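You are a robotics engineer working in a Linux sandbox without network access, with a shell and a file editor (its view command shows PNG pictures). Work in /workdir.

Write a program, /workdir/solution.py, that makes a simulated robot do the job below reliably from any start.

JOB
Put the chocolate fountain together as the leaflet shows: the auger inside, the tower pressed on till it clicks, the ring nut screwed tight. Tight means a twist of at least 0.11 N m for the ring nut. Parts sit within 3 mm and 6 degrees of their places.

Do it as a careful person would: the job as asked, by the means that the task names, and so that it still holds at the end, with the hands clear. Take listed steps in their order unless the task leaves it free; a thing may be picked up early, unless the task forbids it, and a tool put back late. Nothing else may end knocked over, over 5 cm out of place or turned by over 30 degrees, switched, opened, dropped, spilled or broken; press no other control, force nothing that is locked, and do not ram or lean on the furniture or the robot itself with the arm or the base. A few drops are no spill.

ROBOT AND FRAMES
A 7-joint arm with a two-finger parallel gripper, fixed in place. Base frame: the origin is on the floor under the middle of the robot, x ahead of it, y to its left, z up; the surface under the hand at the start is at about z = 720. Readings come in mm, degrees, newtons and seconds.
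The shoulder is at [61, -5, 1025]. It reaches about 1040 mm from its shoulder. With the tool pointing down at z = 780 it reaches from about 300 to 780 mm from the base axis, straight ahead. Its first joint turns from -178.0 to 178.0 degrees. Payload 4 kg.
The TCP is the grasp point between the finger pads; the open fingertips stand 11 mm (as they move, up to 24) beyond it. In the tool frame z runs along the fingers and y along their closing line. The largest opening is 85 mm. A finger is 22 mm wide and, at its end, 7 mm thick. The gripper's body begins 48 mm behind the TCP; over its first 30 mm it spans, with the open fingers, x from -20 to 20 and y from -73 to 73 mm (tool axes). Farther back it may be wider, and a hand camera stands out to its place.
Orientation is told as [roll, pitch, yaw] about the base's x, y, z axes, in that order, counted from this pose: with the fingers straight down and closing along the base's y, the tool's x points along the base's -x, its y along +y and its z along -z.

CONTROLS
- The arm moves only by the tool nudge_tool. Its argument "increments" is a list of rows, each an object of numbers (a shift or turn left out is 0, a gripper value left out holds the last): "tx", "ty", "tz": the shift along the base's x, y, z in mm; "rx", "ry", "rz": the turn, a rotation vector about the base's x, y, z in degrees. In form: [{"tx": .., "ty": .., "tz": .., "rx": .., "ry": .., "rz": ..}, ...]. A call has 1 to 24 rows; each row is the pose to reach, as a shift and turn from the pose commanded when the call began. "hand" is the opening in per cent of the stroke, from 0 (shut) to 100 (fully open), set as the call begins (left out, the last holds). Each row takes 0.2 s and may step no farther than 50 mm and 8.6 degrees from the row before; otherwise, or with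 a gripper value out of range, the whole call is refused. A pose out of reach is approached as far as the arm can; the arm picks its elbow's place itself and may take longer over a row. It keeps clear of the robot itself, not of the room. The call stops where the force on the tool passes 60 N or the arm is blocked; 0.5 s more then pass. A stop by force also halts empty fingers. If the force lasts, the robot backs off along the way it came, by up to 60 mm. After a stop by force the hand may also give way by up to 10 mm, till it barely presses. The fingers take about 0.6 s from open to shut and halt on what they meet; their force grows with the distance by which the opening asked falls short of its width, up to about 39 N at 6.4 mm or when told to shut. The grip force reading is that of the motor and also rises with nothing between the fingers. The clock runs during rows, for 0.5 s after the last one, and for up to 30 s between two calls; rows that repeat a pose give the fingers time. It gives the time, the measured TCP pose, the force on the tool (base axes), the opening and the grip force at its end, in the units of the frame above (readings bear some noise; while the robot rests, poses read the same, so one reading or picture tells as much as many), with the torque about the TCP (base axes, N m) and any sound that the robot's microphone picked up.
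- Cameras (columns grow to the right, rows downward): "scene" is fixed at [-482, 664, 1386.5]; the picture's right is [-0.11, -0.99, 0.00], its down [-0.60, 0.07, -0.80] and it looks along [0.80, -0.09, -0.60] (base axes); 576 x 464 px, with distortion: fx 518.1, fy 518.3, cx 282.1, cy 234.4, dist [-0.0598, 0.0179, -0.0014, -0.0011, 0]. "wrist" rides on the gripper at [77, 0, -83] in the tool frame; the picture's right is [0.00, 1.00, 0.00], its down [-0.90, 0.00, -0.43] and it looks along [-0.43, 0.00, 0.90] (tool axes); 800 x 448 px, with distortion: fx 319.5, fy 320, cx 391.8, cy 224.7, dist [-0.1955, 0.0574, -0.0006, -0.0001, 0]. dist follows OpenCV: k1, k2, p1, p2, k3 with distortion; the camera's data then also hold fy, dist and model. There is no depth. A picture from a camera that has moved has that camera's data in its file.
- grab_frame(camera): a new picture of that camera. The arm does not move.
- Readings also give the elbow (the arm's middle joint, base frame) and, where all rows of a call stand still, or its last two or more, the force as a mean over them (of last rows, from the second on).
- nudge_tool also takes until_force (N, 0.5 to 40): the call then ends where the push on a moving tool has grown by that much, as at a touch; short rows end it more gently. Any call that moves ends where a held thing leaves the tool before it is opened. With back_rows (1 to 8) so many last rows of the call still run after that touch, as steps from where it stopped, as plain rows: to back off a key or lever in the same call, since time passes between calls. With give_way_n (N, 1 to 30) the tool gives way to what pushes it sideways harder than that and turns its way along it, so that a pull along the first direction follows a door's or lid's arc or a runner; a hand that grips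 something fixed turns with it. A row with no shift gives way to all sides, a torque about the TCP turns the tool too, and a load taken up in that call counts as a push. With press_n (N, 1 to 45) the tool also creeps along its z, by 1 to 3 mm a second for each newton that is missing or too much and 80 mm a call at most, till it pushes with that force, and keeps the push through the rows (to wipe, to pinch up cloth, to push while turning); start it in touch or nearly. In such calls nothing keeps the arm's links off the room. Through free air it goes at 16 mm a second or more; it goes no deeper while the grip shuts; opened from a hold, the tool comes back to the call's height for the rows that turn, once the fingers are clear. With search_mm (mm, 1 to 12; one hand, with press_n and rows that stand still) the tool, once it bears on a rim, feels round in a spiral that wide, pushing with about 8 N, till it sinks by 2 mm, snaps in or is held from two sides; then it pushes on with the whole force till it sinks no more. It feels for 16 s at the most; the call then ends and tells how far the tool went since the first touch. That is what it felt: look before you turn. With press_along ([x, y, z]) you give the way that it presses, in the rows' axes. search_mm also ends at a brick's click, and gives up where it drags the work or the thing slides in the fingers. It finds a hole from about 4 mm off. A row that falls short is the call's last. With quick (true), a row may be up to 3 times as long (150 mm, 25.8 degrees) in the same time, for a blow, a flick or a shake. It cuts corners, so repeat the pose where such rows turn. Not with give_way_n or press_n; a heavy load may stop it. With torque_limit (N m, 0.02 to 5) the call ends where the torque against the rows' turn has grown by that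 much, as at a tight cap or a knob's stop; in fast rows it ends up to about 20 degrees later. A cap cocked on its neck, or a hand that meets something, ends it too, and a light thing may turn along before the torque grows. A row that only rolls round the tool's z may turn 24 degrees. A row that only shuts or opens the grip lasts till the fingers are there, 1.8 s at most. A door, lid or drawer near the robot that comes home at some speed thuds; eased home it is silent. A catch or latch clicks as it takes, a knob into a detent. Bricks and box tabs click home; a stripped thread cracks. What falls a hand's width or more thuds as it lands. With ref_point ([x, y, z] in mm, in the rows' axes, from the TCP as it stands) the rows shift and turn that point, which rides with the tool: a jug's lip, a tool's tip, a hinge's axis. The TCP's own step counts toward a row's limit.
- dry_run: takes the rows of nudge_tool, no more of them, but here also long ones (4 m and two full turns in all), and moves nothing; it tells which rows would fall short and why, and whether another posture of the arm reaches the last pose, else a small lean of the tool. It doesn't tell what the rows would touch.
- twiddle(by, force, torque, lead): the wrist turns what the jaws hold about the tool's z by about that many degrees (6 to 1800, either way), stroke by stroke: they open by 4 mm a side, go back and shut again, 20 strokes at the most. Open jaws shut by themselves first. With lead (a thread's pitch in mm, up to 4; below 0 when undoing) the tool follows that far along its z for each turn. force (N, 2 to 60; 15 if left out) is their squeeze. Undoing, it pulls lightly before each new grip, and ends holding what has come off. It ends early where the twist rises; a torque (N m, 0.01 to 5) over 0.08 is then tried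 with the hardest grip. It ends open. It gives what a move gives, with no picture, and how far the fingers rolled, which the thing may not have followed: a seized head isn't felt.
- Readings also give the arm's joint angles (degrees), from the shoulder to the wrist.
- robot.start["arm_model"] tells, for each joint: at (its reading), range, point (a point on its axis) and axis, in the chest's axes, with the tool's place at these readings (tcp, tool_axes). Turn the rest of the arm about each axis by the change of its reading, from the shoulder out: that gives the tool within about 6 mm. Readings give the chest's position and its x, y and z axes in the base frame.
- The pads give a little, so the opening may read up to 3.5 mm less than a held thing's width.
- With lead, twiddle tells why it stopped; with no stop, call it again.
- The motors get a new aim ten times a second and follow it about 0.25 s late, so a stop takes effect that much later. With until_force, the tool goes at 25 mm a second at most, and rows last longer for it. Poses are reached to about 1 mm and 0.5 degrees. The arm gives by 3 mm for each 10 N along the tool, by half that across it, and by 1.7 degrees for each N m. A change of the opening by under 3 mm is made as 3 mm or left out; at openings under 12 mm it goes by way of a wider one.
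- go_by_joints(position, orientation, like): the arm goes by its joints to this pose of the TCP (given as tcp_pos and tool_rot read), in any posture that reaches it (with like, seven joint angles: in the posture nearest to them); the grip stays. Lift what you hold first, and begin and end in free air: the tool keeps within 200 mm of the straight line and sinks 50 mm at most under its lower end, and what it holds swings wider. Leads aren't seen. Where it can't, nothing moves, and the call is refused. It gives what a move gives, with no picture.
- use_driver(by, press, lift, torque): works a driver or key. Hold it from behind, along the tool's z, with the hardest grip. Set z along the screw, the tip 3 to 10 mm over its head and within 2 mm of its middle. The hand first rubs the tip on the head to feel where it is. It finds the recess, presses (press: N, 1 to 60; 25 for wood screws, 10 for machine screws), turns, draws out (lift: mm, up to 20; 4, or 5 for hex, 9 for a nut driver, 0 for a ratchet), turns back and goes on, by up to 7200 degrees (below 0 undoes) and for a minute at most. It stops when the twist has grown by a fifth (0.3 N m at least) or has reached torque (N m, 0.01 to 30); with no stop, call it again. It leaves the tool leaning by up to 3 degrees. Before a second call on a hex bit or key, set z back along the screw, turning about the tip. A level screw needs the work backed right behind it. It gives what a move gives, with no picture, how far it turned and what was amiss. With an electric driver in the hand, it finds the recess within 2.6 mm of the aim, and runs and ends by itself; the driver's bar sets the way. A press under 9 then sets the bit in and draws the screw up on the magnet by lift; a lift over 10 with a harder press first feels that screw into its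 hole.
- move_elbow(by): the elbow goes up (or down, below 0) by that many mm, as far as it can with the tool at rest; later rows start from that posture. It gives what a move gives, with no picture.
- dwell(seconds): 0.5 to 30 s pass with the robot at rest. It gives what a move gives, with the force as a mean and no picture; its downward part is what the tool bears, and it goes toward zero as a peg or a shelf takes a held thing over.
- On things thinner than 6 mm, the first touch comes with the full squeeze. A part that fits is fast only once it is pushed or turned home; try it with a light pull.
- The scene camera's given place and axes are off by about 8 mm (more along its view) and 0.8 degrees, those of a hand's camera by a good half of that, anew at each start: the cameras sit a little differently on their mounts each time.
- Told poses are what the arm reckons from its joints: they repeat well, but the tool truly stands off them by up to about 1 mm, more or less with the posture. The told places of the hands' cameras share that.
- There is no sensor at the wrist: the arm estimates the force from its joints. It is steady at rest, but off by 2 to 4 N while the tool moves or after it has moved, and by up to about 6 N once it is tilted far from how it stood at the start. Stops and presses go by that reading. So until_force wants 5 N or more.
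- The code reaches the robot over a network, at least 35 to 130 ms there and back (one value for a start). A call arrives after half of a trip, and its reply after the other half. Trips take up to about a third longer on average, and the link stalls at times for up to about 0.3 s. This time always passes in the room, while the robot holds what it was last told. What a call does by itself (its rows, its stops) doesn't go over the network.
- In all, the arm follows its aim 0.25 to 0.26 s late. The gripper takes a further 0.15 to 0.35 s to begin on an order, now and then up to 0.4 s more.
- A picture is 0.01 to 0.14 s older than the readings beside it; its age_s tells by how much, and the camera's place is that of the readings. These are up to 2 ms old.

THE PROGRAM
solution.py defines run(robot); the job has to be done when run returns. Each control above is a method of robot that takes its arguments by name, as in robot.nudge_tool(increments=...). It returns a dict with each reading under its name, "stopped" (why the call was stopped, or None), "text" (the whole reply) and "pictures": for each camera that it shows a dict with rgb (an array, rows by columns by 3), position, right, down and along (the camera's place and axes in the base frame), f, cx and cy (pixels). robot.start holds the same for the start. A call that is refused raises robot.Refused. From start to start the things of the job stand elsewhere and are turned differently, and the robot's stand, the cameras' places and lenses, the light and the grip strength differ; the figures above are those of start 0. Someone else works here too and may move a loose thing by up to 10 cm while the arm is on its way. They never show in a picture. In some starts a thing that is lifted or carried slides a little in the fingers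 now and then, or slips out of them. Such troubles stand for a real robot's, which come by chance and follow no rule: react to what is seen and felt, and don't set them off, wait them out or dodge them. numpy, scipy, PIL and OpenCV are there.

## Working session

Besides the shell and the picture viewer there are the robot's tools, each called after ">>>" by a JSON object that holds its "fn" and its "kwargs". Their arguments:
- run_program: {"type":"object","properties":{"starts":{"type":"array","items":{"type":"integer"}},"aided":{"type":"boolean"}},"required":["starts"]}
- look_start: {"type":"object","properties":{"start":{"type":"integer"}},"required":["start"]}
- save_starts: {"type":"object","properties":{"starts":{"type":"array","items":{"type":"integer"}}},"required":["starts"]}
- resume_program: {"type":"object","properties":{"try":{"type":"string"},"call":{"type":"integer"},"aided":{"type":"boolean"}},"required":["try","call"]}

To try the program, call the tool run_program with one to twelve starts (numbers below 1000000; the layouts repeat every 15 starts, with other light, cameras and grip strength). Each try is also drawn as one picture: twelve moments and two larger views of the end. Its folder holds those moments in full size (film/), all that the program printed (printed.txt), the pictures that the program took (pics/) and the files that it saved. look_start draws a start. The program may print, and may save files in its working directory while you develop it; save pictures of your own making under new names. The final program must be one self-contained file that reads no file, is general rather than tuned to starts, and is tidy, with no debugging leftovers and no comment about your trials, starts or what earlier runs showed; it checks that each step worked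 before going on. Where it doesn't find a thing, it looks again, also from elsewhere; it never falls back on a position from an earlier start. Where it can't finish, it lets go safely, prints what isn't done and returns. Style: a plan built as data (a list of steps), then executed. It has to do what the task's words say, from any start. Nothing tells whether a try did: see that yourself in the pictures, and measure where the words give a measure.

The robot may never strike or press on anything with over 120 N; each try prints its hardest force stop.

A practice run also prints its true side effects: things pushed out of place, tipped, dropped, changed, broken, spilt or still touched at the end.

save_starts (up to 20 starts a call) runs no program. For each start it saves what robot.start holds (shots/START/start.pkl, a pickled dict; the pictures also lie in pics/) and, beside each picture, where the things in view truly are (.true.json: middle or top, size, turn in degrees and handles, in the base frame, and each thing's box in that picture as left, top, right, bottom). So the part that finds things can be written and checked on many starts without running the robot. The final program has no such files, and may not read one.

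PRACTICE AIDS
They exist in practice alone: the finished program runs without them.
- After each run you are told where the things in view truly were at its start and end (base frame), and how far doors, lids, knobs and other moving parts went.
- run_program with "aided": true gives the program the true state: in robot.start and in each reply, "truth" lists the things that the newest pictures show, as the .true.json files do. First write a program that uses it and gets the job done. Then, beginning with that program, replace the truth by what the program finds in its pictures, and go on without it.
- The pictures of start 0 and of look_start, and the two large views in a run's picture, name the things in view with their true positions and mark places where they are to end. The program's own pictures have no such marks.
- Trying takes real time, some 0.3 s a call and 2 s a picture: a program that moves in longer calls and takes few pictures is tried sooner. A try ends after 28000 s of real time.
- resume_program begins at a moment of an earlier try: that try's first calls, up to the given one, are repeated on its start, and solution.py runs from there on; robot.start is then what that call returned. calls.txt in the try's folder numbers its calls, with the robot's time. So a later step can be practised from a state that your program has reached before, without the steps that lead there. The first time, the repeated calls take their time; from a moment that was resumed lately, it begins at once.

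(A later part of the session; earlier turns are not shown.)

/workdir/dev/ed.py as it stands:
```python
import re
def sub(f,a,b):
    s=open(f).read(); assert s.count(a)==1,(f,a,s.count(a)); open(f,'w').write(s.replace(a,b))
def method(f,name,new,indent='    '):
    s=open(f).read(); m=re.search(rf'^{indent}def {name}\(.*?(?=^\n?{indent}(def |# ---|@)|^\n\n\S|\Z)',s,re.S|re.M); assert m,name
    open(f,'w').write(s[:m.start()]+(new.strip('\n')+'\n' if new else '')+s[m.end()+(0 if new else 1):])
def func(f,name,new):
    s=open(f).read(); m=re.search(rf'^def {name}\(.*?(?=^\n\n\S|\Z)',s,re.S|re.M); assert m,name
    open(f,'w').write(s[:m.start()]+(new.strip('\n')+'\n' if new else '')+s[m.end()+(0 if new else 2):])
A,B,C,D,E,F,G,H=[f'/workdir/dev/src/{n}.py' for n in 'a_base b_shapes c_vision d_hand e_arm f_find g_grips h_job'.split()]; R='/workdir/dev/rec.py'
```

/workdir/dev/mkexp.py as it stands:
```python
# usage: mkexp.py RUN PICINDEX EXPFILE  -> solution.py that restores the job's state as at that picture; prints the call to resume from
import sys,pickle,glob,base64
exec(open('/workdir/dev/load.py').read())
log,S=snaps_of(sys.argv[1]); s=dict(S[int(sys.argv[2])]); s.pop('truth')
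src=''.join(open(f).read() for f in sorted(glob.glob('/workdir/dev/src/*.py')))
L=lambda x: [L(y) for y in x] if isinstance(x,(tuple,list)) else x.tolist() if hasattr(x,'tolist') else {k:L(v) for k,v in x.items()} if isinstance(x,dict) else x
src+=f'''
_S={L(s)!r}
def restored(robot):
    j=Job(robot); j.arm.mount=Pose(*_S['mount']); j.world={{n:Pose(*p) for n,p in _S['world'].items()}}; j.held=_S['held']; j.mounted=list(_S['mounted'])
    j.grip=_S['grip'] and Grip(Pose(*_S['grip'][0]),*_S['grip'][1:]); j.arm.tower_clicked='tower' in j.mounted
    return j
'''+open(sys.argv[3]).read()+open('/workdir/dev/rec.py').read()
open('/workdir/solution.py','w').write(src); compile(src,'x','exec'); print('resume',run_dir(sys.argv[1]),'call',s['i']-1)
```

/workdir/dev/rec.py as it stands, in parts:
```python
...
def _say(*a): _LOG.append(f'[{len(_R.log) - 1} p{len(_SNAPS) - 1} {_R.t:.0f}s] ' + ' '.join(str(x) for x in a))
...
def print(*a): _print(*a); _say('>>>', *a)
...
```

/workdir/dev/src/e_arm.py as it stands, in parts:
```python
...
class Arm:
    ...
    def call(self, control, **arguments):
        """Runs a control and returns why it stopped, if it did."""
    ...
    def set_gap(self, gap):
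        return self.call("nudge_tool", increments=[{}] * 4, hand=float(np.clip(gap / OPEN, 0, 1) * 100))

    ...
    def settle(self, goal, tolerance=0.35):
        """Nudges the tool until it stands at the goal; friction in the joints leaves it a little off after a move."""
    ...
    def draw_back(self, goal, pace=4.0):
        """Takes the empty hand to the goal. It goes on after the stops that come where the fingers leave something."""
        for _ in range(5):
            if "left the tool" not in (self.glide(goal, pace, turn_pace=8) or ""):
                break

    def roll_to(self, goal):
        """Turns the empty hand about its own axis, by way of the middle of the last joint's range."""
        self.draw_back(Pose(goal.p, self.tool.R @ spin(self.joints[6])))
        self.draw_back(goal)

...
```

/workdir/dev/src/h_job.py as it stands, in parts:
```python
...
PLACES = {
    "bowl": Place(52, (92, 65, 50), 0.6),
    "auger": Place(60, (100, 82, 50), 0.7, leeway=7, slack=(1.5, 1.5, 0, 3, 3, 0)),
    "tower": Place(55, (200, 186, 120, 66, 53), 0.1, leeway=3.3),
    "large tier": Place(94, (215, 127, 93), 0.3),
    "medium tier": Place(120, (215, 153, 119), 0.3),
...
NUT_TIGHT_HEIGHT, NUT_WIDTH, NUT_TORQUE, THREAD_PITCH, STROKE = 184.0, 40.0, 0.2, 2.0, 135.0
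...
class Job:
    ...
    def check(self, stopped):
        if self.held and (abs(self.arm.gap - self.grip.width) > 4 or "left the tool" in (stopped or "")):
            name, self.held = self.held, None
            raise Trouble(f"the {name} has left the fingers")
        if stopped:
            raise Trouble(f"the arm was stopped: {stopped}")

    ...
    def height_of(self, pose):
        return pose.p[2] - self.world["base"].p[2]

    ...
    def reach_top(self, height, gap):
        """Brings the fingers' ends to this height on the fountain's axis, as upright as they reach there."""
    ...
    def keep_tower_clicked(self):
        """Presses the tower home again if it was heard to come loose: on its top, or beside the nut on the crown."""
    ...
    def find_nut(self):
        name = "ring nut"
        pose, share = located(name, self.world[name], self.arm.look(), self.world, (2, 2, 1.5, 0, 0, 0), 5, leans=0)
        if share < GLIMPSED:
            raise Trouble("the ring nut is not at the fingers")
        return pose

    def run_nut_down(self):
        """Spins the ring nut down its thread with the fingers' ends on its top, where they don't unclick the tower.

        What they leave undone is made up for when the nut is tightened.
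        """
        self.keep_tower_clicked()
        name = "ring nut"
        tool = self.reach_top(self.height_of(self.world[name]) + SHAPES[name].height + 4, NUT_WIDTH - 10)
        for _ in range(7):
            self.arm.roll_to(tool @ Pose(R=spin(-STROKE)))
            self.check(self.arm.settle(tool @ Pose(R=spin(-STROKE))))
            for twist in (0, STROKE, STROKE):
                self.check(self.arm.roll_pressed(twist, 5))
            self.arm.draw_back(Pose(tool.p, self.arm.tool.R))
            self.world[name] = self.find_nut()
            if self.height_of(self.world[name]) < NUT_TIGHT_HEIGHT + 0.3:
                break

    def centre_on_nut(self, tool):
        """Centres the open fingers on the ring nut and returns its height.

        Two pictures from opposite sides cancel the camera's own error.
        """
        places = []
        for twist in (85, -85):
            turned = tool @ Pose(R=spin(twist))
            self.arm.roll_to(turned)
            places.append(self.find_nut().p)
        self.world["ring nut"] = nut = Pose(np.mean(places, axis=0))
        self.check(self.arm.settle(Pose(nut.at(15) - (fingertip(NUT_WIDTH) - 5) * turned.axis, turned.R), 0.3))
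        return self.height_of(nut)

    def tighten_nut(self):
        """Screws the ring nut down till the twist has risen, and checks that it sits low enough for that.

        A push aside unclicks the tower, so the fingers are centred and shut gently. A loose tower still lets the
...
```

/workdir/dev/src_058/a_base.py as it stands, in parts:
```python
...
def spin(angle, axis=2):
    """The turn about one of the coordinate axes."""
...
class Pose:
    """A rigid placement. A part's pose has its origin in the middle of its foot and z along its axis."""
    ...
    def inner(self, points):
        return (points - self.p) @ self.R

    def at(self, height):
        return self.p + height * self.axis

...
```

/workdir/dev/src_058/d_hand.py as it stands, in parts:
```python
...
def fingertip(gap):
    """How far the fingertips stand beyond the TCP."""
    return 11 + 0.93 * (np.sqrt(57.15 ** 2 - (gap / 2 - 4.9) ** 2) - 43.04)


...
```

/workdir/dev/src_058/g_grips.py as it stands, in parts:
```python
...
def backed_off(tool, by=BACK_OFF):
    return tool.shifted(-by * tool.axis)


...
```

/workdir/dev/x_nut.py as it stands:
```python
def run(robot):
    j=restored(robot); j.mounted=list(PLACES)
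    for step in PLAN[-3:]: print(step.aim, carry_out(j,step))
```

```bash
cd /workdir && cut -c1-200 runs/067_*/log.txt; python3 dev/mkexp.py 061_start1005 77 dev/x_nut.py
```

```text
[19 p1 679s]   nut at [ -0.8   0.5 188.5] lean 3.4 J [  72.6   63.9   13.3   14.7  -12.8   98.5 -132.9] ERR [-1.1 -1.   0.8] tilt 0/0
[32 p2 704s]   nut at [ -0.6   0.5 187.1] lean 3.8 J [  73.1   63.    15.6   16.6  -14.9   97.2 -132.4] ERR [-0.9 -0.9  0.4] tilt 0/0
[45 p3 728s]   nut at [ -0.9   0.6 185.5] lean 3.4 J [  73.3   63.6   16.4   15.4  -14.9   98.1 -132.8] ERR [-1.1 -0.8  0.8] tilt 0/0
[58 p4 754s]   nut at [ -0.8   0.8 184. ] lean 3.3 J [  72.9   64.2   16.1   13.9  -15.1   99.1 -132.7] ERR [-1.1 -0.6  0.2] tilt 0/0
[58 p4 754s] >>> run the ring nut down True
[69 p6 774s]   nut at [ -0.6   0.2 183.8] lean 2.1 J [ 71.8  66.4   3.7  11.9  -3.1  99.8 -84.2] ERR [-0.8 -1.   0.4] tilt 0/0
[73 p7 782s]   nut at [  0.2   0.5 183.8] lean 2.1 J [70.5 66.3 -6.3 12.6  5.8 99.1 84.4] ERR [-0.1 -0.6  0.4] tilt 0/0
[78 p7 786s]   NUT h 183.8 [ -0.2   0.4 183.8] tool [-0.3 -0.4 17.1] J7 84 ERR [-0.4 -0.8  0.4] tilt 0/0
[81 p7 797s] twiddle heard None |  [285.4, 667.8, 944.0] [0.0, 0.8, 0.0] 57.7 85.0
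[85 p8 802s]   nut at [ -0.9   0.  183.1] lean 1.9 J [ 71.4  66.3   3.6  12.   -3.6  99.8 -84.5] ERR [-1.2 -1.2  0.7] tilt 0/0
[89 p9 809s]   nut at [  0.1   0.5 183.1] lean 1.8 J [ 70.7  67.2  -6.   10.5   5.7 100.5  84.5] ERR [-0.1 -0.7  0.7] tilt 0/0
[94 p9 813s]   NUT h 183.1 [ -0.4   0.2 183.1] tool [ 0.5  0.1 17.5] J7 84 ERR [-0.7 -0.9  0.7] tilt 0/0
[97 p9 822s] twiddle heard None |  [285.1, 667.8, 943.2] [-1.0, 2.0, -1.3] 58.8 60.0
[101 p10 828s]   nut at [ -1.1   0.6 183. ] lean 1.8 J [ 71.5  67.3   4.    9.6  -3.7 101.3 -84.1] ERR [-1.4 -0.6  0.6] tilt 0/0
[105 p11 834s]   nut at [ -0.3   1.1 183. ] lean 1.9 J [70.7 66.8 -5.5 11.5  5.  99.9 84.4] ERR [-0.5 -0.1  0.6] tilt 0/0
[110 p11 839s]   NUT h 183.0 [ -0.7   0.8 183. ] tool [ 0.7 -0.1 15.7] J7 85 ERR [-0.9 -0.4  0.6] tilt 0/0
[113 p11 852s] twiddle heard pop | it has come off its thread and is still held [285.6, 668.2, 942.5] [-2.5, 0.8, -0.5] 38.9 1.0
[114 p11 854s] nudge_tool heard snap |  [285.6, 668.2, 942.6] [-2.6, 0.2, -0.7] 51.5 
[118 p12 860s]   nut at [ -1.2   0.4 182.8] lean 1.9 J [ 71.5  66.9   3.5  10.8  -3.3 100.4 -84.3] ERR [-1.4 -0.7  0.4] tilt 0/0
[122 p13 867s]   nut at [ -0.2   0.9 182.8] lean 2.2 J [70.7 66.3 -6.5 12.5  6.3 99.1 84.3] ERR [-0.5 -0.2  0.4] tilt 0/0
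[125 p13 870s]   NUT h 182.8 [ -0.7   0.7 182.8] tool [-0.1  0.2 16.9] J7 84 ERR [-1.  -0.5  0.4] tilt 0/0
[128 p13 883s] twiddle heard None | it has come off its thread and is still held [284.9, 668.4, 943.0] [-0.6, 3.4, -1.8] 39.2 0.0
[133 p14 891s]   nut at [ -1.2   0.1 182.9] lean 2.1 J [ 71.4  65.9   2.5  13.1  -2.3  99.  -84.6] ERR [-1.5 -1.1  0.5] tilt 0/0
[137 p15 898s]   nut at [ -0.3   0.7 182.7] lean 2.3 J [70.4 65.7 -8.  14.   7.5 98.1 84.2] ERR [-0.6 -0.4  0.3] tilt 0/0
[139 p15 900s]   NUT h 182.8 [ -0.8   0.4 182.8] tool [-0.1  0.  17.3] J7 84 ERR [-1.  -0.8  0.4] tilt 0/0
[142 p15 913s] twiddle heard pop | it has come off its thread and is still held [284.9, 668.0, 943.2] [-2.2, 1.9, -0.5] 39.2 1.0
[147 p16 921s]   nut at [ -1.4  -0.1 182.8] lean 1.8 J [ 71.5  67.1   2.1  10.3  -1.9 100.8 -84.8] ERR [-1.6 -1.2  0.4] tilt 0/0
[151 p17 928s]   nut at [ -0.4   0.2 182.7] lean 2.1 J [70.3 66.  -7.9 13.2  7.2 98.7 83.7] ERR [-0.7 -0.9  0.3] tilt 0/0
[156 p17 932s]   NUT h 182.8 [ -0.9   0.1 182.8] tool [-0.5  0.3 16.5] J7 84 ERR [-1.1 -1.1  0.4] tilt 0/0
[157 p17 936s] >>> screw the ring nut tight: the tower has come loose
[170 p18 959s] nudge_tool heard None | stopped in row 8: TOUCH [284.2, 667.9, 938.9] [-1.2, 0.9, 1.8] 45.9 
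[172 p18 962s] nudge_tool heard snap |  [285.3, 668.1, 939.0] [-2.5, -2.2, 20.8] 44.5 
[188 p20 989s]   nut at [ -0.7  -0.2 183.2] lean 2.0 J [ 71.2  66.5   2.6  11.5  -2.7 100.  -84.6] ERR [-1.  -1.1  0.7] tilt 0/0
[192 p21 996s]   nut at [  0.2   0.1 183.3] lean 2.3 J [70.5 66.  -7.3 13.3  7.  98.4 83.9] ERR [-0.2 -0.8  0.8] tilt 0/0
[197 p21 1000s]   NUT h 183.3 [ -0.2  -0.  183.3] tool [ 0.3 -0.1 17.5] J7 84 ERR [-0.6 -1.   0.7] tilt 0/0
[200 p21 1010s] twiddle heard pop |  [285.6, 666.9, 942.8] [-0.7, -0.2, -2.0] 58.8 60.0
[204 p22 1015s]   nut at [ -1.3  -0.4 182.8] lean 2.1 J [ 71.6  66.9   2.3  10.6  -1.8 100.5 -84.8] ERR [-1.6 -0.4  0.3] tilt 0/0
[208 p23 1022s]   nut at [ -0.4   0.1 182.8] lean 2.0 J [ 70.5  67.2  -7.8  10.6   7.3 100.4  84.4] ERR [-0.7  0.1  0.3] tilt 0/0
[213 p23 1026s]   NUT h 182.8 [ -0.8  -0.2 182.8] tool [ 0.1  0.3 16.6] J7 84 ERR [-1.2 -0.1  0.3] tilt 0/0
[214 p23 1030s] >>> screw the ring nut tight: the tower has come loose
[224 p24 1049s] nudge_tool heard None | stopped in row 8: TOUCH [285.2, 666.5, 938.8] [-0.2, 0.1, 1.1] 45.9 
[226 p24 1053s] nudge_tool heard snap |  [285.8, 667.5, 938.9] [0.1, -3.4, 22.9] 45.1 
[242 p26 1079s]   nut at [ -0.9  -0.7 183.4] lean 2.2 J [ 71.6  66.9   3.3  10.9  -2.8 100.1 -84.2] ERR [-1.2 -1.3  0.8] tilt 0/0
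[246 p27 1086s]   nut at [  0.4  -0.1 183. ] lean 2.1 J [70.6 66.4 -6.8 12.5  6.3 99.1 84.2] ERR [ 0.1 -0.7  0.4] tilt 0/0
[251 p27 1090s]   NUT h 183.2 [ -0.2  -0.4 183.2] tool [-0.7  0.3 16.5] J7 84 ERR [-0.6 -1.   0.6] tilt 0/0
[254 p27 1102s] twiddle heard pop | it has come off its thread and is still held [284.8, 668.8, 942.8] [-1.7, -0.2, 0.4] 39.2 1.0
[259 p28 1111s]   nut at [ -1.4  -0.8 183. ] lean 1.8 J [ 71.5  67.6   2.1   9.1  -1.7 101.4 -84.7] ERR [-1.7 -1.4  0.4] tilt 0/0
[263 p29 1118s]   nut at [ -0.3  -0.3 182.8] lean 2.1 J [70.6 66.3 -6.3 12.8  5.7 98.9 83.9] ERR [-0.7 -0.9  0.3] tilt 0/0
[268 p29 1122s]   NUT h 182.9 [ -0.9  -0.6 182.9] tool [-0.2 -0.8 16.7] J7 84 ERR [-1.2 -1.1  0.3] tilt 0/0
[269 p29 1126s] >>> screw the ring nut tight: the tower has come loose
[280 p30 1148s] nudge_tool heard None | stopped in row 8: TOUCH [284.9, 667.5, 938.9] [-2.8, 0.0, 0.8] 45.9 
[282 p30 1152s] nudge_tool heard snap |  [285.8, 667.7, 939.8] [-0.6, -1.1, 22.2] 39.5 
[283 p30 1155s] nudge_tool heard None | stopped in row 4: the held thing left the tool [284.6, 668.1, 939.7] [-1.9, 0.3, 0.5] 44.0 
[298 p32 1178s]   nut at [ -1.1  -0.6 183.6] lean 1.9 J [ 71.5  67.5   1.8   9.4  -1.4 101.3 -84.7] ERR [-1.3 -1.2  0.9] tilt 0/0
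[302 p33 1184s]   nut at [  0.2  -0.2 183.3] lean 2.4 J [70.8 65.8 -4.5 13.5  4.3 98.4 84.6] ERR [ 0.  -0.7  0.7] tilt 0/0
[307 p33 1189s]   NUT h 183.5 [ -0.5  -0.4 183.5] tool [ 0.2  0.4 17. ] J7 85 ERR [-0.6 -0.9  0.8] tilt 0/0
[310 p33 1202s] twiddle heard pop | it has come off its thread and is still held [285.5, 668.1, 942.8] [-0.8, 1.9, -0.6] 39.2 1.0
[315 p34 1210s]   nut at [ -1.4  -0.5 183. ] lean 1.9 J [ 71.6  66.7   3.9  11.1  -3.6 100.3 -84.2] ERR [-1.6 -1.   0.4] tilt 0/0
[319 p35 1217s]   nut at [ -0.6   0.1 183.1] lean 2.1 J [70.7 66.8 -4.9 11.3  4.5 99.8 84.6] ERR [-0.8 -0.5  0.4] tilt 0/0
[324 p35 1221s]   NUT h 183.1 [ -1.   -0.2 183.1] tool [-0.4 -0.7 17. ] J7 84 ERR [-1.2 -0.8  0.4] tilt 0/0
[325 p35 1225s] >>> screw the ring nut tight: the tower has come loose
[335 p36 1246s] nudge_tool heard None | stopped in row 8: TOUCH [284.3, 667.5, 938.9] [-1.0, -0.4, -0.3] 45.9 
[337 p36 1250s] nudge_tool heard snap |  [284.2, 668.5, 937.4] [-2.8, -3.2, 21.6] 50.7 
[353 p38 1271s]   nut at [ -0.5  -0.1 183.6] lean 2.0 J [ 71.9  66.    5.8  12.7  -5.3  99.2 -84.2] ERR [-1.1 -1.   0.7] tilt 0/0
[357 p39 1278s]   nut at [  0.4   0.2 183.4] lean 2.3 J [70.7 66.  -5.7 13.3  5.4 98.5 84.4] ERR [-0.1 -0.6  0.5] tilt 0/0
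[362 p39 1282s]   NUT h 183.5 [ -0.1   0.1 183.5] tool [-0.2 -0.5 17.1] J7 84 ERR [-0.6 -0.8  0.6] tilt 0/0
[365 p39 1297s] twiddle heard pop | the twist at the wrist rose to the torque asked for [284.9, 667.7, 942.6] [-1.9, -0.1, -0.1] 57.7 0.0
[369 p40 1304s]   nut at [ -0.5  -0.9 183.2] lean 2.1 J [ 71.6  66.2   3.1  12.4  -2.8  99.3 -84.5] ERR [-1.1 -0.7  0.4] tilt 0/0
[373 p41 1311s]   nut at [  0.4  -0.4 183.1] lean 2.0 J [ 70.6  67.2  -7.7  10.5   7.3 100.4  84.3] ERR [-0.1 -0.3  0.2] tilt 0/0
[378 p41 1315s]   NUT h 183.1 [ -0.1  -0.7 183.1] tool [ 0.6  0.  17.7] J7 84 ERR [-0.6 -0.5  0.3] tilt 0/0
[379 p41 1319s] >>> screw the ring nut tight: the tower has come loose
[389 p42 1339s] nudge_tool heard None | stopped in row 8: TOUCH [286.1, 666.9, 938.9] [-1.7, -0.1, 0.3] 45.9 
[391 p42 1343s] nudge_tool heard snap |  [286.7, 667.3, 939.0] [-2.6, -2.2, 21.5] 44.8 
[411 p44 1368s]   nut at [ -0.6  -0.3 183.6] lean 2.1 J [ 72.   66.1   7.1  12.4  -6.6  99.5 -84.2] ERR [-1.5 -0.6  0.8] tilt 0/0
[415 p45 1374s]   nut at [  0.4   0.1 183.5] lean 1.9 J [70.9 66.7 -3.5 11.7  3.3 99.8 84.6] ERR [-0.5 -0.2  0.7] tilt 0/0
[419 p45 1378s]   NUT h 183.5 [ -0.1  -0.1 183.5] tool [ 0.2  0.1 17.6] J7 85 ERR [-1.  -0.4  0.8] tilt 0/0
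[422 p45 1390s] twiddle heard pop | it has come off its thread and is still held [286.8, 667.8, 942.8] [-1.4, 1.5, -0.5] 39.2 0.0
[427 p46 1399s]   nut at [ -1.   -0.6 183.1] lean 1.9 J [ 71.6  66.6   5.6  11.3  -5.4 100.2 -84. ] ERR [-1.9 -0.9  0.4] tilt 0/0
[431 p47 1406s]   nut at [  0.  -0. 183.] lean 1.9 J [ 70.9  67.   -4.5  10.9   4.6 100.2  84.6] ERR [-0.9 -0.3  0.3] tilt 0/0
[436 p47 1410s]   NUT h 183.1 [ -0.5  -0.3 183.1] tool [ 0.   0.4 17. ] J7 84 ERR [-1.4 -0.6  0.3] tilt 0/0
[437 p47 1413s] >>> screw the ring nut tight: the tower has come loose
[446 p48 1430s] nudge_tool heard None | stopped in row 8: TOUCH [285.8, 666.4, 938.8] [-1.6, 1.2, 0.6] 45.9 
[448 p48 1434s] nudge_tool heard snap |  [286.5, 667.0, 938.9] [0.2, -0.9, 18.8] 45.6 
[469 p50 1464s]   nut at [ -0.2  -0.3 183.3] lean 1.8 J [ 71.2  67.4  -0.3   9.7   0.3 101.  -84.8] ERR [-1.4 -0.5  0.6] tilt 0/0
[473 p51 1471s]   nut at [  0.4   0.2 183.4] lean 2.2 J [ 70.3  66.4 -10.1  12.5   9.7  99.1  83.7] ERR [-0.8 -0.1  0.7] tilt 0/0
[478 p51 1477s]   NUT h 183.3 [  0.1  -0.  183.3] tool [ 1.  -0.3 19.4] J7 84 ERR [-1.1 -0.3  0.6] tilt 0/0
[481 p51 1486s] twiddle heard pop |  [285.9, 667.3, 944.1] [-3.3, 0.3, 0.5] 57.7 60.0
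[485 p52 1492s]   nut at [ -0.5  -0.1 182.9] lean 2.0 J [ 71.3  66.8  -0.1  11.    0.4 100.2 -84.8] ERR [-1.8 -0.4  0.2] tilt 0/0
[489 p53 1499s]   nut at [  0.5   0.3 183.1] lean 2.2 J [ 70.1  66.  -10.3  13.6   9.6  98.4  83.8] ERR [-0.8  0.1  0.4] tilt 0/0
[494 p53 1503s]   NUT h 183.0 [ -0.    0.1 183. ] tool [ 0.   0.2 17.1] J7 84 ERR [-1.3 -0.2  0.3] tilt 0/0
[495 p53 1506s] >>> screw the ring nut tight: the tower has come loose
[505 p54 1525s] nudge_tool heard None | stopped in row 7: TOUCH [285.9, 667.0, 939.0] [-1.4, -0.4, -1.0] 45.6 
[507 p54 1529s] nudge_tool heard snap |  [286.5, 667.2, 935.8] [-1.8, -0.9, 21.0] 56.8 
[523 p56 1554s]   nut at [ -0.4  -0.  183.3] lean 1.7 J [ 71.8  67.3   6.7   9.9  -6.1 101.2 -84.5] ERR [-1.6 -0.5  0.6] tilt 0/0
[527 p57 1561s]   nut at [  0.3   0.5 183.3] lean 2.1 J [71.  66.6 -3.2 11.9  3.1 99.5 84.7] ERR [-0.9  0.1  0.6] tilt 0/0
[532 p57 1566s]   NUT h 183.3 [ -0.    0.3 183.3] tool [ 0.   0.1 17.5] J7 85 ERR [-1.3 -0.2  0.6] tilt 0/0
[535 p57 1572s] twiddle heard pop | it has come off its thread and is still held [285.3, 668.1, 943.1] [-1.0, 1.6, -0.2] 38.9 1.0
[540 p58 1580s]   nut at [ -0.8   0.  183. ] lean 2.4 J [ 72.1  64.6   7.2  16.   -6.6  97.  -83.8] ERR [-1.  -0.4  0.3] tilt 0/0
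[544 p59 1587s]   nut at [ -0.    0.5 182.9] lean 2.1 J [70.7 66.1 -5.6 13.2  5.3 98.7 84.2] ERR [-0.2  0.1  0.2] tilt 0/0
[549 p59 1591s]   NUT h 183.0 [ -0.4   0.3 183. ] tool [-0.   0.  17.6] J7 84 ERR [-0.6 -0.2  0.3] tilt 0/0
[550 p59 1594s] >>> screw the ring nut tight: the tower has come loose
[560 p60 1612s] nudge_tool heard None | stopped in row 8: TOUCH [285.9, 666.9, 938.8] [-0.6, 0.1, 0.8] 45.9 
[562 p60 1616s] nudge_tool heard snap |  [285.8, 667.7, 938.8] [-3.4, -1.8, 20.4] 45.6 
[579 p62 1640s]   nut at [ -0.5   0.1 182.9] lean 1.9 J [ 71.5  66.6   5.1  11.2  -5.2 100.4 -84. ] ERR [-1.5 -0.3  0.6] tilt 0/0
[583 p63 1646s]   nut at [  0.5   0.4 182.9] lean 2.0 J [ 70.8  67.   -4.8  10.7   4.6 100.3  84.9] ERR [-0.6 -0.   0.6] tilt 0/0
[588 p63 1651s]   NUT h 182.9 [ -0.    0.3 182.9] tool [ 0.1 -0.6 16.8] J7 84 ERR [-1.  -0.2  0.6] tilt 0/0
[591 p63 1665s] twiddle heard pop | the twist at the wrist rose to the torque asked for [286.2, 667.4, 942.4] [-3.0, 0.5, -2.0] 58.0 0.0
[595 p64 1672s]   nut at [ -1.1  -0.1 182.6] lean 1.9 J [ 71.5  66.5   4.   11.5  -3.9 100.  -84.3] ERR [-1.1 -0.6  0.3] tilt 0/0
[599 p65 1679s]   nut at [ -0.3   0.3 182.9] lean 2.1 J [70.5 66.3 -6.6 12.5  6.3 99.2 84.1] ERR [-0.3 -0.2  0.6] tilt 0/0
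[604 p65 1683s]   NUT h 182.8 [ -0.7   0.1 182.8] tool [ 0.3  0.3 17.2] J7 84 ERR [-0.7 -0.4  0.4] tilt 0/0
[605 p65 1686s] >>> screw the ring nut tight: the tower has come loose
[617 p66 1706s] nudge_tool heard None | stopped in row 8: TOUCH [285.8, 667.2, 938.9] [-4.2, -0.1, -2.0] 45.9 
[619 p66 1709s] nudge_tool heard snap |  [286.3, 667.3, 939.0] [-2.7, -3.7, 24.3] 45.1 
[639 p68 1735s]   nut at [ -0.8  -0.3 183.1] lean 2.0 J [ 71.8  66.2   7.1  12.5  -6.7  99.4 -83.7] ERR [-1.6 -0.5  0.6] tilt 0/0
[643 p69 1742s]   nut at [  0.2   0.3 183.2] lean 2.2 J [70.9 66.  -3.6 12.9  3.4 98.9 84.4] ERR [-0.5  0.1  0.7] tilt 0/0
[648 p69 1746s]   NUT h 183.1 [ -0.3  -0.  183.1] tool [-0.2  0.2 16.9] J7 84 ERR [-1.1 -0.2  0.7] tilt 0/0
[651 p69 1755s] twiddle heard pop |  [286.0, 666.6, 942.6] [-1.9, 0.5, 0.0] 57.7 60.0
[655 p70 1761s]   nut at [ -1.5  -0.4 182.8] lean 2.1 J [ 72.   65.8   6.7  13.2  -6.   98.9 -84. ] ERR [-1.3 -0.6  0.4] tilt 0/0
[659 p71 1768s]   nut at [ -0.6   0.3 182.8] lean 2.2 J [70.9 66.2 -4.  12.7  3.7 99.  84.3] ERR [-0.4  0.1  0.4] tilt 0/0
[664 p71 1772s]   NUT h 182.8 [ -1.1  -0.1 182.8] tool [-0.6 -0.7 18.3] J7 84 ERR [-0.8 -0.2  0.4] tilt 0/0
[665 p71 1776s] >>> screw the ring nut tight: the tower has come loose
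[680 p72 1802s] nudge_tool heard snap |  [286.6, 667.7, 939.0] [-1.6, -3.8, 22.6] 45.1 
[696 p74 1827s]   nut at [ -1.    0.1 183.6] lean 1.8 J [ 71.2  67.6   2.9   9.3  -2.9 101.4 -84.6] ERR [-1.6 -0.2  0.9] tilt 0/0
[700 p75 1834s]   nut at [ -0.2   0.5 183.4] lean 2.0 J [70.7 66.5 -5.3 12.   5.  99.5 84.4] ERR [-0.8  0.2  0.7] tilt 0/0
[705 p75 1838s]   NUT h 183.5 [ -0.6   0.3 183.5] tool [ 0.4  0.  16.5] J7 84 ERR [-1.2  0.   0.8] tilt 0/0
[708 p75 1844s] twiddle heard pop | it has come off its thread and is still held [285.8, 667.9, 942.4] [-1.5, 1.2, 0.0] 38.9 1.0
[713 p76 1853s]   nut at [ -0.8  -0.3 183. ] lean 2.0 J [ 71.5  66.7   4.1  11.1  -3.9 100.2 -84.3] ERR [-1.4 -0.6  0.2] tilt 0/0
[717 p77 1860s]   nut at [  0.3   0.1 183.1] lean 2.1 J [70.4 65.8 -6.9 13.7  6.5 98.4 84. ] ERR [-0.4 -0.2  0.4] tilt 0/0
[722 p77 1865s]   NUT h 183.0 [ -0.2  -0.1 183. ] tool [ 0.8  0.6 17. ] J7 84 ERR [-0.9 -0.4  0.3] tilt 0/0
[723 p77 1868s] >>> screw the ring nut tight: the tower has come loose
[737 p78 1891s] nudge_tool heard None | stopped in row 8: TOUCH [286.1, 667.0, 938.9] [-2.1, 1.3, -1.7] 45.9 
[739 p78 1894s] nudge_tool heard snap |  [285.7, 667.5, 939.0] [-2.2, -0.5, 22.4] 45.1 
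[757 p80 1918s]   nut at [ -0.5  -0.2 183.4] lean 1.9 J [ 71.5  67.3   4.7   9.8  -4.5 101.  -84.4] ERR [-1.4 -1.3  0.8] tilt 0/0
[761 p81 1925s]   nut at [  0.2   0.4 183.2] lean 2.3 J [70.6 66.  -5.6 13.   5.  98.7 84.2] ERR [-0.7 -0.6  0.6] tilt 0/0
[763 p81 1927s]   NUT h 183.3 [ -0.2   0.1 183.3] tool [-0.   0.3 16.7] J7 85 ERR [-1.  -0.9  0.7] tilt 0/0
[766 p81 1936s] twiddle heard pop |  [285.9, 667.8, 942.9] [-2.0, 2.2, 0.0] 58.0 60.0
[770 p82 1942s]   nut at [ -1.5  -0.4 183. ] lean 2.0 J [ 71.5  66.2   3.7  12.3  -3.5  99.6 -84.3] ERR [-1.3 -0.4  0.3] tilt 0/0
[774 p83 1949s]   nut at [ -0.5   0.2 183.1] lean 2.3 J [70.5 65.5 -7.  14.5  6.7 97.7 83.9] ERR [-0.4  0.2  0.4] tilt 0/0
[779 p83 1953s]   NUT h 183.0 [ -1.   -0.1 183. ] tool [-0.1 -0.1 16.3] J7 84 ERR [-0.8 -0.1  0.3] tilt 0/0
[780 p83 1956s] >>> screw the ring nut tight: the tower has come loose
[792 p84 1978s] nudge_tool heard snap |  [286.5, 666.8, 939.1] [-0.9, -2.1, 21.8] 44.8 
[808 p86 2001s]   nut at [ -0.7   0.  183.6] lean 2.0 J [ 71.7  66.3   5.1  12.1  -4.7  99.6 -83.9] ERR [-1.7 -1.1  0.7] tilt 0/0
[812 p87 2008s]   nut at [  0.3   0.4 183.7] lean 2.0 J [70.6 66.3 -5.7 12.5  5.5 99.2 84.2] ERR [-0.6 -0.8  0.7] tilt 0/0
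[817 p87 2012s]   NUT h 183.6 [ -0.2   0.2 183.6] tool [-0.4 -0.  16.5] J7 85 ERR [-1.1 -0.9  0.7] tilt 0/0
[820 p87 2027s] twiddle heard None | the twist at the wrist rose to the torque asked for [286.1, 668.0, 943.2] [-1.2, 0.1, -0.8] 57.7 0.0
[824 p88 2033s]   nut at [ -0.7  -0.  183.6] lean 2.2 J [ 71.4  66.    2.9  12.8  -2.9  99.  -84.3] ERR [-1.6 -1.2  0.6] tilt 0/0
[828 p89 2040s]   nut at [  0.2   0.5 183.7] lean 2.0 J [70.5 66.8 -8.9 11.8  8.4 99.5 83.7] ERR [-0.7 -0.7  0.7] tilt 0/0
[833 p89 2044s]   NUT h 183.6 [ -0.2   0.2 183.6] tool [-0.3  0.3 17.3] J7 84 ERR [-1.1 -0.9  0.7] tilt 0/0
[834 p89 2048s] >>> screw the ring nut tight True
[839 p90 2061s] >>> check the fountain with the hand clear True
[839 p90 2061s] CPU 53 s
resume /workdir/runs/061_start1005 call 418
```

>>> {"fn": "resume_program", "kwargs": {"try": "061_start1005", "call": 418, "aided": true}}

```text
start 1005: the program ran to its end; ended at 1080 s after 149 calls; force stops 0; side effects: none; picture: runs/068_start1005/film.png
truly, at the start (base frame, mm): crown middle [2.0, 691.0, 731.0], turned 21.0 degrees; fountain bowl middle [177.0, 778.0, 745.0], turned -45.0 degrees; auger middle [460.0, 559.0, 787.0], turned -45.0 degrees; large tier middle [421.0, 392.0, 739.0], turned -45.0 degrees; medium tier middle [145.0, 626.0, 739.0], turned -45.0 degrees; small tier middle [265.0, 455.0, 739.0], turned 13.0 degrees; fountain tower middle [544.0, 439.0, 748.0], turned 160.0 degrees; ring nut middle [331.0, 328.0, 734.0], turned -134.0 degrees; chocolate fountain kit board middle [290.0, 601.0, 730.0], turned -45.0 degrees; fountain base middle [322.0, 633.0, 763.0], turned -45.0 degrees
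truly, at the end (base frame, mm): crown middle [323.0, 634.0, 912.0], turned -19.0 degrees; fountain bowl middle [322.0, 634.0, 797.0], turned -80.0 degrees; auger middle [322.0, 633.0, 847.0], turned -36.0 degrees; large tier middle [323.0, 633.0, 833.0], turned -55.0 degrees; medium tier middle [323.0, 634.0, 859.0], turned -46.0 degrees; small tier middle [323.0, 633.0, 885.0], turned 73.0 degrees; fountain tower middle [323.0, 633.0, 854.0], turned -102.0 degrees; ring nut middle [323.0, 633.0, 921.0], turned 108.0 degrees; fountain base middle [322.0, 633.0, 763.0], turned -45.0 degrees; chocolate fountain kit board middle [290.0, 601.0, 730.0], turned -45.0 degrees; chocolate fountain leaflet middle [437.0, 834.0, 853.0], turned -44.0 degrees
run the ring nut down True
screw the ring nut tight True
check the fountain with the hand clear True
```

```bash
cd /workdir && cut -c1-200 runs/068_*/log.txt
```

```text
[23 p1 844s]   nut at [ -1.2   0.3 187.7] lean 0.1 J [  68.9   63.8   14.1   14.4  -13.   102.3 -132.5] ERR [ 0.3 -0.7  0.1] tilt 0/0
[36 p2 870s]   nut at [ -1.1   0.4 186. ] lean 0.4 J [  69.6   62.5   17.4   17.4  -15.8  100.3 -132.1] ERR [ 0.3 -0.6 -0.5] tilt 0/0
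[45 p3 893s]   nut at [ -1.1   0.5 184.7] lean 0.6 J [  69.8   62.1   17.4   18.4  -15.8   99.7 -132.2] ERR [ 0.3 -0.6 -0.8] tilt 0/0
[58 p4 919s]   nut at [ -1.1   0.6 183.5] lean 0.2 J [  69.    63.8   15.6   14.3  -14.4  102.5 -133. ] ERR [ 0.3 -0.4 -0. ] tilt 0/0
[58 p4 919s] >>> run the ring nut down True
[70 p6 942s]   nut at [ -1.5   0.1 183.2] lean 0.1 J [ 68.3  62.6   6.7  20.1  -6.1  97.6 -83.6] ERR [ 0.1 -1.1  0.4] tilt 0/0
[74 p7 949s]   nut at [ -0.    0.2 183.4] lean 0.1 J [ 65.5  62.6 -11.1  21.1  10.   96.7  82.6] ERR [ 1.6 -1.1  0.5] tilt 0/0
[79 p7 954s]   NUT h 183.3 [ -0.8   0.2 183.3] tool [-0.5 -0.4 17.5] J7 82 ERR [ 0.9 -1.1  0.5] tilt 0/0
[82 p7 963s] twiddle heard None |  [322.1, 632.2, 943.8] [0.7, 1.4, 0.5] 58.8 60.0
[86 p8 968s]   nut at [ -1.4   0.2 182.7] lean 0.2 J [ 68.3  61.6   6.6  22.2  -5.9  96.1 -83.4] ERR [ 0.2 -1.  -0.1] tilt 0/0
[90 p9 976s]   nut at [  0.    0.3 182.9] lean 0.1 J [ 65.4  62.8 -11.9  20.6  10.7  96.9  82.7] ERR [ 1.7 -1.   0.1] tilt 0/0
[93 p9 978s]   NUT h 182.8 [ -0.7   0.3 182.8] tool [-0.2  0.  16.9] J7 82 ERR [ 0.9 -1.  -0. ] tilt 0/0
[96 p9 986s] twiddle heard pop | it has come off its thread and is still held [322.6, 632.2, 942.5] [-0.1, 1.6, 0.9] 40.0 60.0
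[97 p9 988s] nudge_tool heard snap |  [322.7, 632.1, 942.5] [0.5, 1.7, 1.0] 52.0 
[101 p10 994s]   nut at [ -0.8   0.3 182.2] lean 0.2 J [ 68.2  62.4   5.9  20.5  -5.4  97.4 -83.5] ERR [-0.2 -0.9  0.4] tilt 0/0
[105 p11 1001s]   nut at [  0.3   0.8 182.2] lean 0.1 J [ 65.3  62.6 -11.9  21.   10.6  96.7  82.8] ERR [ 0.9 -0.5  0.4] tilt 0/0
[110 p11 1006s]   NUT h 182.2 [ -0.3   0.6 182.2] tool [ 0.1  0.  17.3] J7 83 ERR [ 0.4 -0.7  0.4] tilt 0/0
[113 p11 1014s] twiddle heard pop | it has come off its thread and is still held [322.9, 632.4, 942.9] [-0.5, 1.4, 1.8] 40.0 60.0
[114 p11 1015s] nudge_tool heard snap |  [323.0, 632.3, 943.1] [-0.7, 1.3, 1.3] 51.6 
[118 p12 1020s]   nut at [ -0.9   0.4 181.9] lean 0.3 J [ 68.4  61.9   6.2  21.7  -5.2  96.4 -83.5] ERR [-0.3 -0.9  0. ] tilt 0/0
[122 p13 1028s]   nut at [  0.3   0.6 182.1] lean 0.1 J [ 65.2  62.7 -12.3  20.9  10.9  96.7  82.3] ERR [ 1.  -0.7  0.3] tilt 0/0
[127 p13 1032s]   NUT h 182.0 [ -0.3   0.5 182. ] tool [ 0.2  0.  15.9] J7 82 ERR [ 0.4 -0.8  0.2] tilt 0/0
[130 p13 1048s] twiddle heard None | the twist at the wrist rose to the torque asked for [323.2, 632.6, 941.3] [-0.1, 1.6, 2.3] 58.8 11.0
[134 p14 1055s]   nut at [ -1.    0.6 181.8] lean 0.2 J [ 68.1  62.    5.3  21.3  -4.8  96.6 -83.5] ERR [-0.3 -0.7  0. ] tilt 0/0
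[138 p15 1062s]   nut at [  0.3   0.8 182. ] lean 0.2 J [ 65.2  62.7 -12.5  20.9  11.2  96.6  82.4] ERR [ 1.  -0.5  0.2] tilt 0/0
[143 p15 1066s]   NUT h 181.9 [ -0.3   0.7 181.9] tool [ 0.2  0.5 16.8] J7 83 ERR [ 0.3 -0.6  0.1] tilt 0/0
[144 p15 1069s] >>> screw the ring nut tight True
[149 p16 1080s] >>> check the fountain with the hand clear True
[149 p16 1080s] CPU 8 s
```

```bash
cd /workdir && python3 - <<'EOF'
exec(open('dev/ed.py').read())
sub(H,'''        for _ in range(7):
            self.arm.roll_to(tool @ Pose(R=spin(-STROKE)))''','''        for _ in range(8):
            before = self.height_of(self.world[name])
            self.arm.roll_to(tool @ Pose(R=spin(-STROKE)))''')
sub(H,'''            if self.height_of(self.world[name]) < NUT_TIGHT_HEIGHT + 0.3:
''','''            if before - 0.7 < self.height_of(self.world[name]) < NUT_TIGHT_HEIGHT + 2:
''')
EOF
cat > dev/x_fin.py <<'EOF'
def run(robot):
    j=restored(robot); j.mounted=list(PLACES); a=j.arm
    j.run_nut_down(); print('down',a.tower_clicked)
    res={}; tool=None
    for rep in range(5):
        for twist,up in ((0,0),(-20,6),(-85,6),(-85,0)):
            if not a.tower_clicked or tool is None:
                if tool: a.draw_back(backed_off(a.tool,30))
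                j.keep_tower_clicked(); tool=j.reach_top(NUT_TIGHT_HEIGHT+15,NUT_WIDTH+10)
            j.centre_on_nut(tool); nut=j.world['ring nut']
            g=Pose(nut.at(15+up*.7)-(fingertip(NUT_WIDTH)-5+up*.3)*tool.axis,tool.R@spin(twist))
            a.roll_to(g); a.settle(g,0.3); miss=a.tool.inner(g.p)
            for gap in (NUT_WIDTH+3,NUT_WIDTH-.4): a.set_gap(gap)
            c0=a.tower_clicked; j7=a.joints[6]
            s=a.call('twiddle',by=40,force=2,torque=NUT_TORQUE,lead=2) or ''; r=_R.log[-1][2]; c1=a.tower_clicked
            _say('TRIAL',twist,up,miss,c0,c1,s[:20],r.get('fingers rolled'),'J7',j7,a.joints[6])
            if a.gap<48: a.set_gap(52)
            res.setdefault((twist,up),[]).append(('T' if 'torque' in s else 'o' if 'off' in s else '-')+('' if c1 else 'p' if c0 else 'P'))
    print(res)
EOF
python3 dev/mkexp.py 061_start1008 66 dev/x_fin.py
```

```text
resume /workdir/runs/061_start1008 call 419
```

>>> {"fn": "resume_program", "kwargs": {"try": "061_start1008", "call": 419, "aided": true}}

```text
start 1008: the program ran to its end; ended at 1720 s after 618 calls; force stops 0; side effects: none; picture: runs/069_start1008/film.png
truly, at the start (base frame, mm): crown middle [-5.0, 730.0, 731.0], turned -94.0 degrees; fountain bowl middle [141.0, 813.0, 745.0], turned -45.0 degrees; auger middle [424.0, 594.0, 787.0], turned -45.0 degrees; large tier middle [445.0, 405.0, 739.0], turned -161.0 degrees; medium tier middle [110.0, 661.0, 739.0], turned -45.0 degrees; small tier middle [269.0, 453.0, 739.0], turned 110.0 degrees; fountain tower middle [506.0, 563.0, 748.0], turned -55.0 degrees; ring nut middle [385.0, 529.0, 737.0], turned 75.0 degrees
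truly, at the end (base frame, mm): crown middle [285.0, 667.0, 912.0], turned 13.0 degrees; fountain bowl middle [286.0, 668.0, 797.0], turned -91.0 degrees; auger middle [286.0, 668.0, 847.0], turned -38.0 degrees; large tier middle [285.0, 668.0, 833.0], turned 77.0 degrees; medium tier middle [285.0, 668.0, 859.0], turned 63.0 degrees; small tier middle [285.0, 668.0, 885.0], turned 7.0 degrees; fountain tower middle [286.0, 668.0, 854.0], turned 17.0 degrees; ring nut middle [286.0, 668.0, 921.0], turned 152.0 degrees; fountain base middle [286.0, 667.0, 763.0], turned -53.0 degrees; chocolate fountain kit board middle [254.0, 637.0, 730.0], turned -45.0 degrees; chocolate fountain leaflet middle [516.0, 849.0, 853.0], turned -44.0 degrees
down True
{(0, 0): ['T', 'T', 'T', 'T', 'T'], (-20, 6): ['T', 'T', 'T', 'T', 'op'], (-85, 6): ['o', '-', '-p', 'T', 'op'], (-85, 0): ['-', 'T', '-p', '-p', 'op']}
```

```bash
cd /workdir && head -8 runs/069_*/log.txt | cut -c1-100; grep TRIAL runs/069_*/log.txt | cut -c1-200
```

```text
[25 p1 683s]   nut at [ -0.7   0.3 188.4] lean 3.0 J [  72.3   64.8   12.1   12.5  -11.5   99.9 -133
[34 p2 705s]   nut at [ -0.8   0.6 187. ] lean 4.3 J [  73.8   61.9   18.1   19.7  -17.    95.1 -131
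[43 p3 727s]   nut at [ -0.8   0.7 185.4] lean 4.1 J [  74.    61.8   17.2   19.7  -15.5   95.1 -131
[51 p4 748s]   nut at [ -0.7   0.6 183.7] lean 4.0 J [  73.8   62.3   16.6   18.4  -14.9   95.9 -132
[64 p5 773s]   nut at [ -0.8   0.7 183.4] lean 3.8 J [  73.6   62.9   15.4   17.   -13.7   96.9 -132
[64 p5 773s] >>> down True
[75 p7 794s]   nut at [ -0.8   0.2 183.4] lean 1.9 J [ 71.2  67.2  -0.7  10.3   0.8 100.6 -84.8] ERR
[79 p8 802s]   nut at [  0.1   0.8 183.2] lean 1.8 J [ 70.6  68.1  -8.5   8.6   8.3 101.6  84.1] ERR
[94 p8 828s] TRIAL 0 0 [-1.  -0.9 -1.1] True True the twist at the wri 2.0 J7 0.2 -4.3
[113 p10 863s] TRIAL -20 6 [-0.1  0.2 -0.2] True True the twist at the wri 2.0 J7 20.4 18.8
[135 p12 901s] TRIAL -85 6 [-0.   0.1 -0. ] True True it has come off its  0.0 J7 84.6 84.6
[158 p14 937s] TRIAL -85 0 [ 0.2  0.5 -0.4] False True  40.0 J7 83.8 44.4
[177 p16 973s] TRIAL 0 0 [-0.9  0.1 -0.5] True True the twist at the wri 0.0 J7 0.3 -0.7
[196 p18 1008s] TRIAL -20 6 [-0.1 -0.   0.2] True True the twist at the wri 0.0 J7 19.9 19.8
[214 p20 1040s] TRIAL -85 6 [-0.  -0.  -0.5] False True  40.0 J7 84.2 44.6
[233 p22 1078s] TRIAL -85 0 [ 0.   0.3 -0.2] True True the twist at the wri 0.0 J7 84.3 84.5
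[253 p24 1115s] TRIAL 0 0 [0.1 0.1 0.5] True True the twist at the wri 1.0 J7 -0.5 -3.8
[272 p26 1150s] TRIAL -20 6 [-0.4  0.1  0.1] True True the twist at the wri 0.0 J7 19.7 19.8
[294 p28 1184s] TRIAL -85 6 [ 0.2 -0.1 -0.4] True False  40.0 J7 84.1 44.4
[344 p32 1266s] TRIAL -85 0 [ 0.8 -0.3  0.2] True False  40.0 J7 84.3 44.8
[389 p36 1340s] TRIAL 0 0 [-0.7 -1.   0.2] True True the twist at the wri 0.0 J7 0.3 0.4
[408 p38 1375s] TRIAL -20 6 [-0.1  0.1 -0.5] True True the twist at the wri 0.0 J7 19.7 19.8
[431 p40 1417s] TRIAL -85 6 [0.1 0.1 0.5] True True the twist at the wri 21.0 J7 84.5 54.6
[451 p42 1450s] TRIAL -85 0 [-0.4 -0.1 -0.7] True False  40.0 J7 83.8 44.6
[491 p46 1524s] TRIAL 0 0 [-0.1  0.2 -0.4] True True the twist at the wri 0.0 J7 0.1 -0.6
[514 p48 1560s] TRIAL -20 6 [ 0.  -0.1  1. ] True False it has come off its  1.0 J7 19.7 18.0
[566 p52 1642s] TRIAL -85 6 [-0.6 -0.3 -1.1] True False it has come off its  0.0 J7 83.7 84.0
[617 p56 1718s] TRIAL -85 0 [ 0.2  0.3 -0.1] True False it has come off its  17.0 J7 84.1 67.4
```

```bash
cd /workdir && python3 - <<'EOF'
exec(open('dev/ed.py').read())
method(H,'centre_on_nut','''
    def centre_on_nut(self, tool):
        """Centres the open fingers on the ring nut and returns its height.

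        Two pictures from opposite sides cancel the camera's own error. The fingers end up closing across the tool's
        lean, so that their pads stand upright like the nut's sides.
        """
        places = []
        for twist in (85, -85):
            self.arm.roll_to(tool @ Pose(R=spin(twist)))
            places.append(self.find_nut().p)
        self.world["ring nut"] = nut = Pose(np.mean(places, axis=0))
        centred = Pose(nut.at(15) - (fingertip(NUT_WIDTH) - 5) * tool.axis, tool.R)
        self.arm.draw_back(centred)
        self.check(self.arm.settle(centred, 0.3))
        return self.height_of(nut)
''')
s=open('dev/x_fin.py').read().replace('((0,0),(-20,6),(-85,6),(-85,0))','((0,0),(-85,0))').replace('range(5)','range(6)'); open('dev/x_fin.py','w').write(s)
EOF
python3 dev/mkexp.py 061_start1005 77 dev/x_fin.py
```

```text
resume /workdir/runs/061_start1005 call 418
```

>>> {"fn": "resume_program", "kwargs": {"try": "061_start1005", "call": 418, "aided": true}}

```text
start 1005: the program ran to its end; ended at 1550 s after 389 calls; force stops 0; side effects: none; picture: runs/070_start1005/film.png
truly, at the start (base frame, mm): crown middle [2.0, 691.0, 731.0], turned 21.0 degrees; fountain bowl middle [177.0, 778.0, 745.0], turned -45.0 degrees; auger middle [460.0, 559.0, 787.0], turned -45.0 degrees; large tier middle [421.0, 392.0, 739.0], turned -45.0 degrees; medium tier middle [145.0, 626.0, 739.0], turned -45.0 degrees; small tier middle [265.0, 455.0, 739.0], turned 13.0 degrees; fountain tower middle [544.0, 439.0, 748.0], turned 160.0 degrees; ring nut middle [331.0, 328.0, 734.0], turned -134.0 degrees; chocolate fountain kit board middle [290.0, 601.0, 730.0], turned -45.0 degrees; fountain base middle [322.0, 633.0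, 763.0], turned -45.0 degrees
truly, at the end (base frame, mm): crown middle [323.0, 633.0, 912.0], turned 168.0 degrees; fountain bowl middle [322.0, 633.0, 797.0], turned -82.0 degrees; auger middle [322.0, 632.0, 847.0], turned -81.0 degrees; large tier middle [323.0, 633.0, 834.0], turned 136.0 degrees; medium tier middle [324.0, 633.0, 860.0], turned 144.0 degrees; small tier middle [323.0, 633.0, 886.0], turned -97.0 degrees; fountain tower middle [323.0, 633.0, 854.0], turned 85.0 degrees; ring nut middle [323.0, 632.0, 921.0], turned -71.0 degrees; fountain base middle [323.0, 633.0, 763.0], turned -47.0 degrees; chocolate fountain kit board middle [290.0, 601.0, 730.0], turned -45.0 degrees; chocolate fountain leaflet middle [437.0, 834.0, 853.0], turned -44.0 degrees
down False
{(0, 0): ['T', '-', 'T', 'T', '-p', 'T'], (-85, 0): ['T', 'T', 'o', 'o', 'T', 'T']}
```

```bash
cd /workdir && head -8 runs/070_*/log.txt | cut -c1-70; python3 dev/mkexp.py 061_start1010 58 dev/x_fin.py
```

```text
[12 p0 833s] nudge_tool heard pop |  [322.4, 631.4, 960.7] [-1.4, 0.5,
[16 p1 840s]   nut at [ -1.    1.  188.6] lean 0.3 J [  69.5   62.6   
[24 p2 861s]   nut at [ -0.8   1.  187.6] lean 0.1 J [  69.3   63.    
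[37 p3 888s]   nut at [ -1.    1.  186.8] lean 0.1 J [  69.3   63.3   
[46 p4 910s]   nut at [ -0.9   1.  186.1] lean 0.5 J [  69.6   61.8   
[59 p5 936s]   nut at [ -1.3   0.9 184.9] lean 0.4 J [  69.6   63.2   
[70 p6 960s]   nut at [ -1.1   1.1 184.1] lean 0.4 J [  69.5   63.    
[78 p7 982s]   nut at [ -0.8   0.9 183.1] lean 0.3 J [  69.5   62.9   
resume /workdir/runs/061_start1010 call 359
```

>>> {"fn": "resume_program", "kwargs": {"try": "061_start1010", "call": 359, "aided": true}}

```text
start 1010: the program ran to its end; ended at 1165 s after 322 calls; force stops 0; side effects: none; picture: runs/071_start1010/film.png
truly, at the start (base frame, mm): crown middle [436.0, 473.0, 731.0], turned -171.0 degrees; fountain bowl middle [621.0, 379.0, 745.0], turned -13.0 degrees; auger middle [620.0, 20.0, 787.0], turned -90.0 degrees; large tier middle [408.0, -83.0, 739.0], turned -85.0 degrees; medium tier middle [445.0, 290.0, 739.0], turned -90.0 degrees; small tier middle [436.0, 97.0, 739.0], turned -21.0 degrees; fountain tower middle [556.0, -118.0, 748.0], turned 9.0 degrees; ring nut middle [590.0, -30.0, 737.0], turned 169.0 degrees; fountain base middle [575.0, 170.0, 763.0], turned -90.0 degrees; chocolate fountain kit board middle [530.0, 170.0, 730.0], turned -90.0 degrees
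truly, at the end (base frame, mm): crown middle [575.0, 169.0, 912.0], turned 79.0 degrees; fountain bowl middle [575.0, 171.0, 797.0], turned -56.0 degrees; auger middle [575.0, 170.0, 847.0], turned -70.0 degrees; large tier middle [575.0, 170.0, 834.0], turned -164.0 degrees; medium tier middle [575.0, 169.0, 860.0], turned -170.0 degrees; small tier middle [575.0, 169.0, 886.0], turned -60.0 degrees; fountain tower middle [575.0, 170.0, 854.0], turned -149.0 degrees; ring nut middle [575.0, 170.0, 921.0], turned 58.0 degrees; fountain base middle [575.0, 170.0, 763.0], turned -90.0 degrees; chocolate fountain kit board middle [530.0, 170.0, 730.0], turned -90.0 degrees; chocolate fountain leaflet middle [871.0, 163.0, 853.0], turned -95.0 degrees
down True
{(0, 0): ['T', 'T', 'T', 'T', 'T', 'T'], (-85, 0): ['T', '-', '-', 'T', 'T', 'T']}
```

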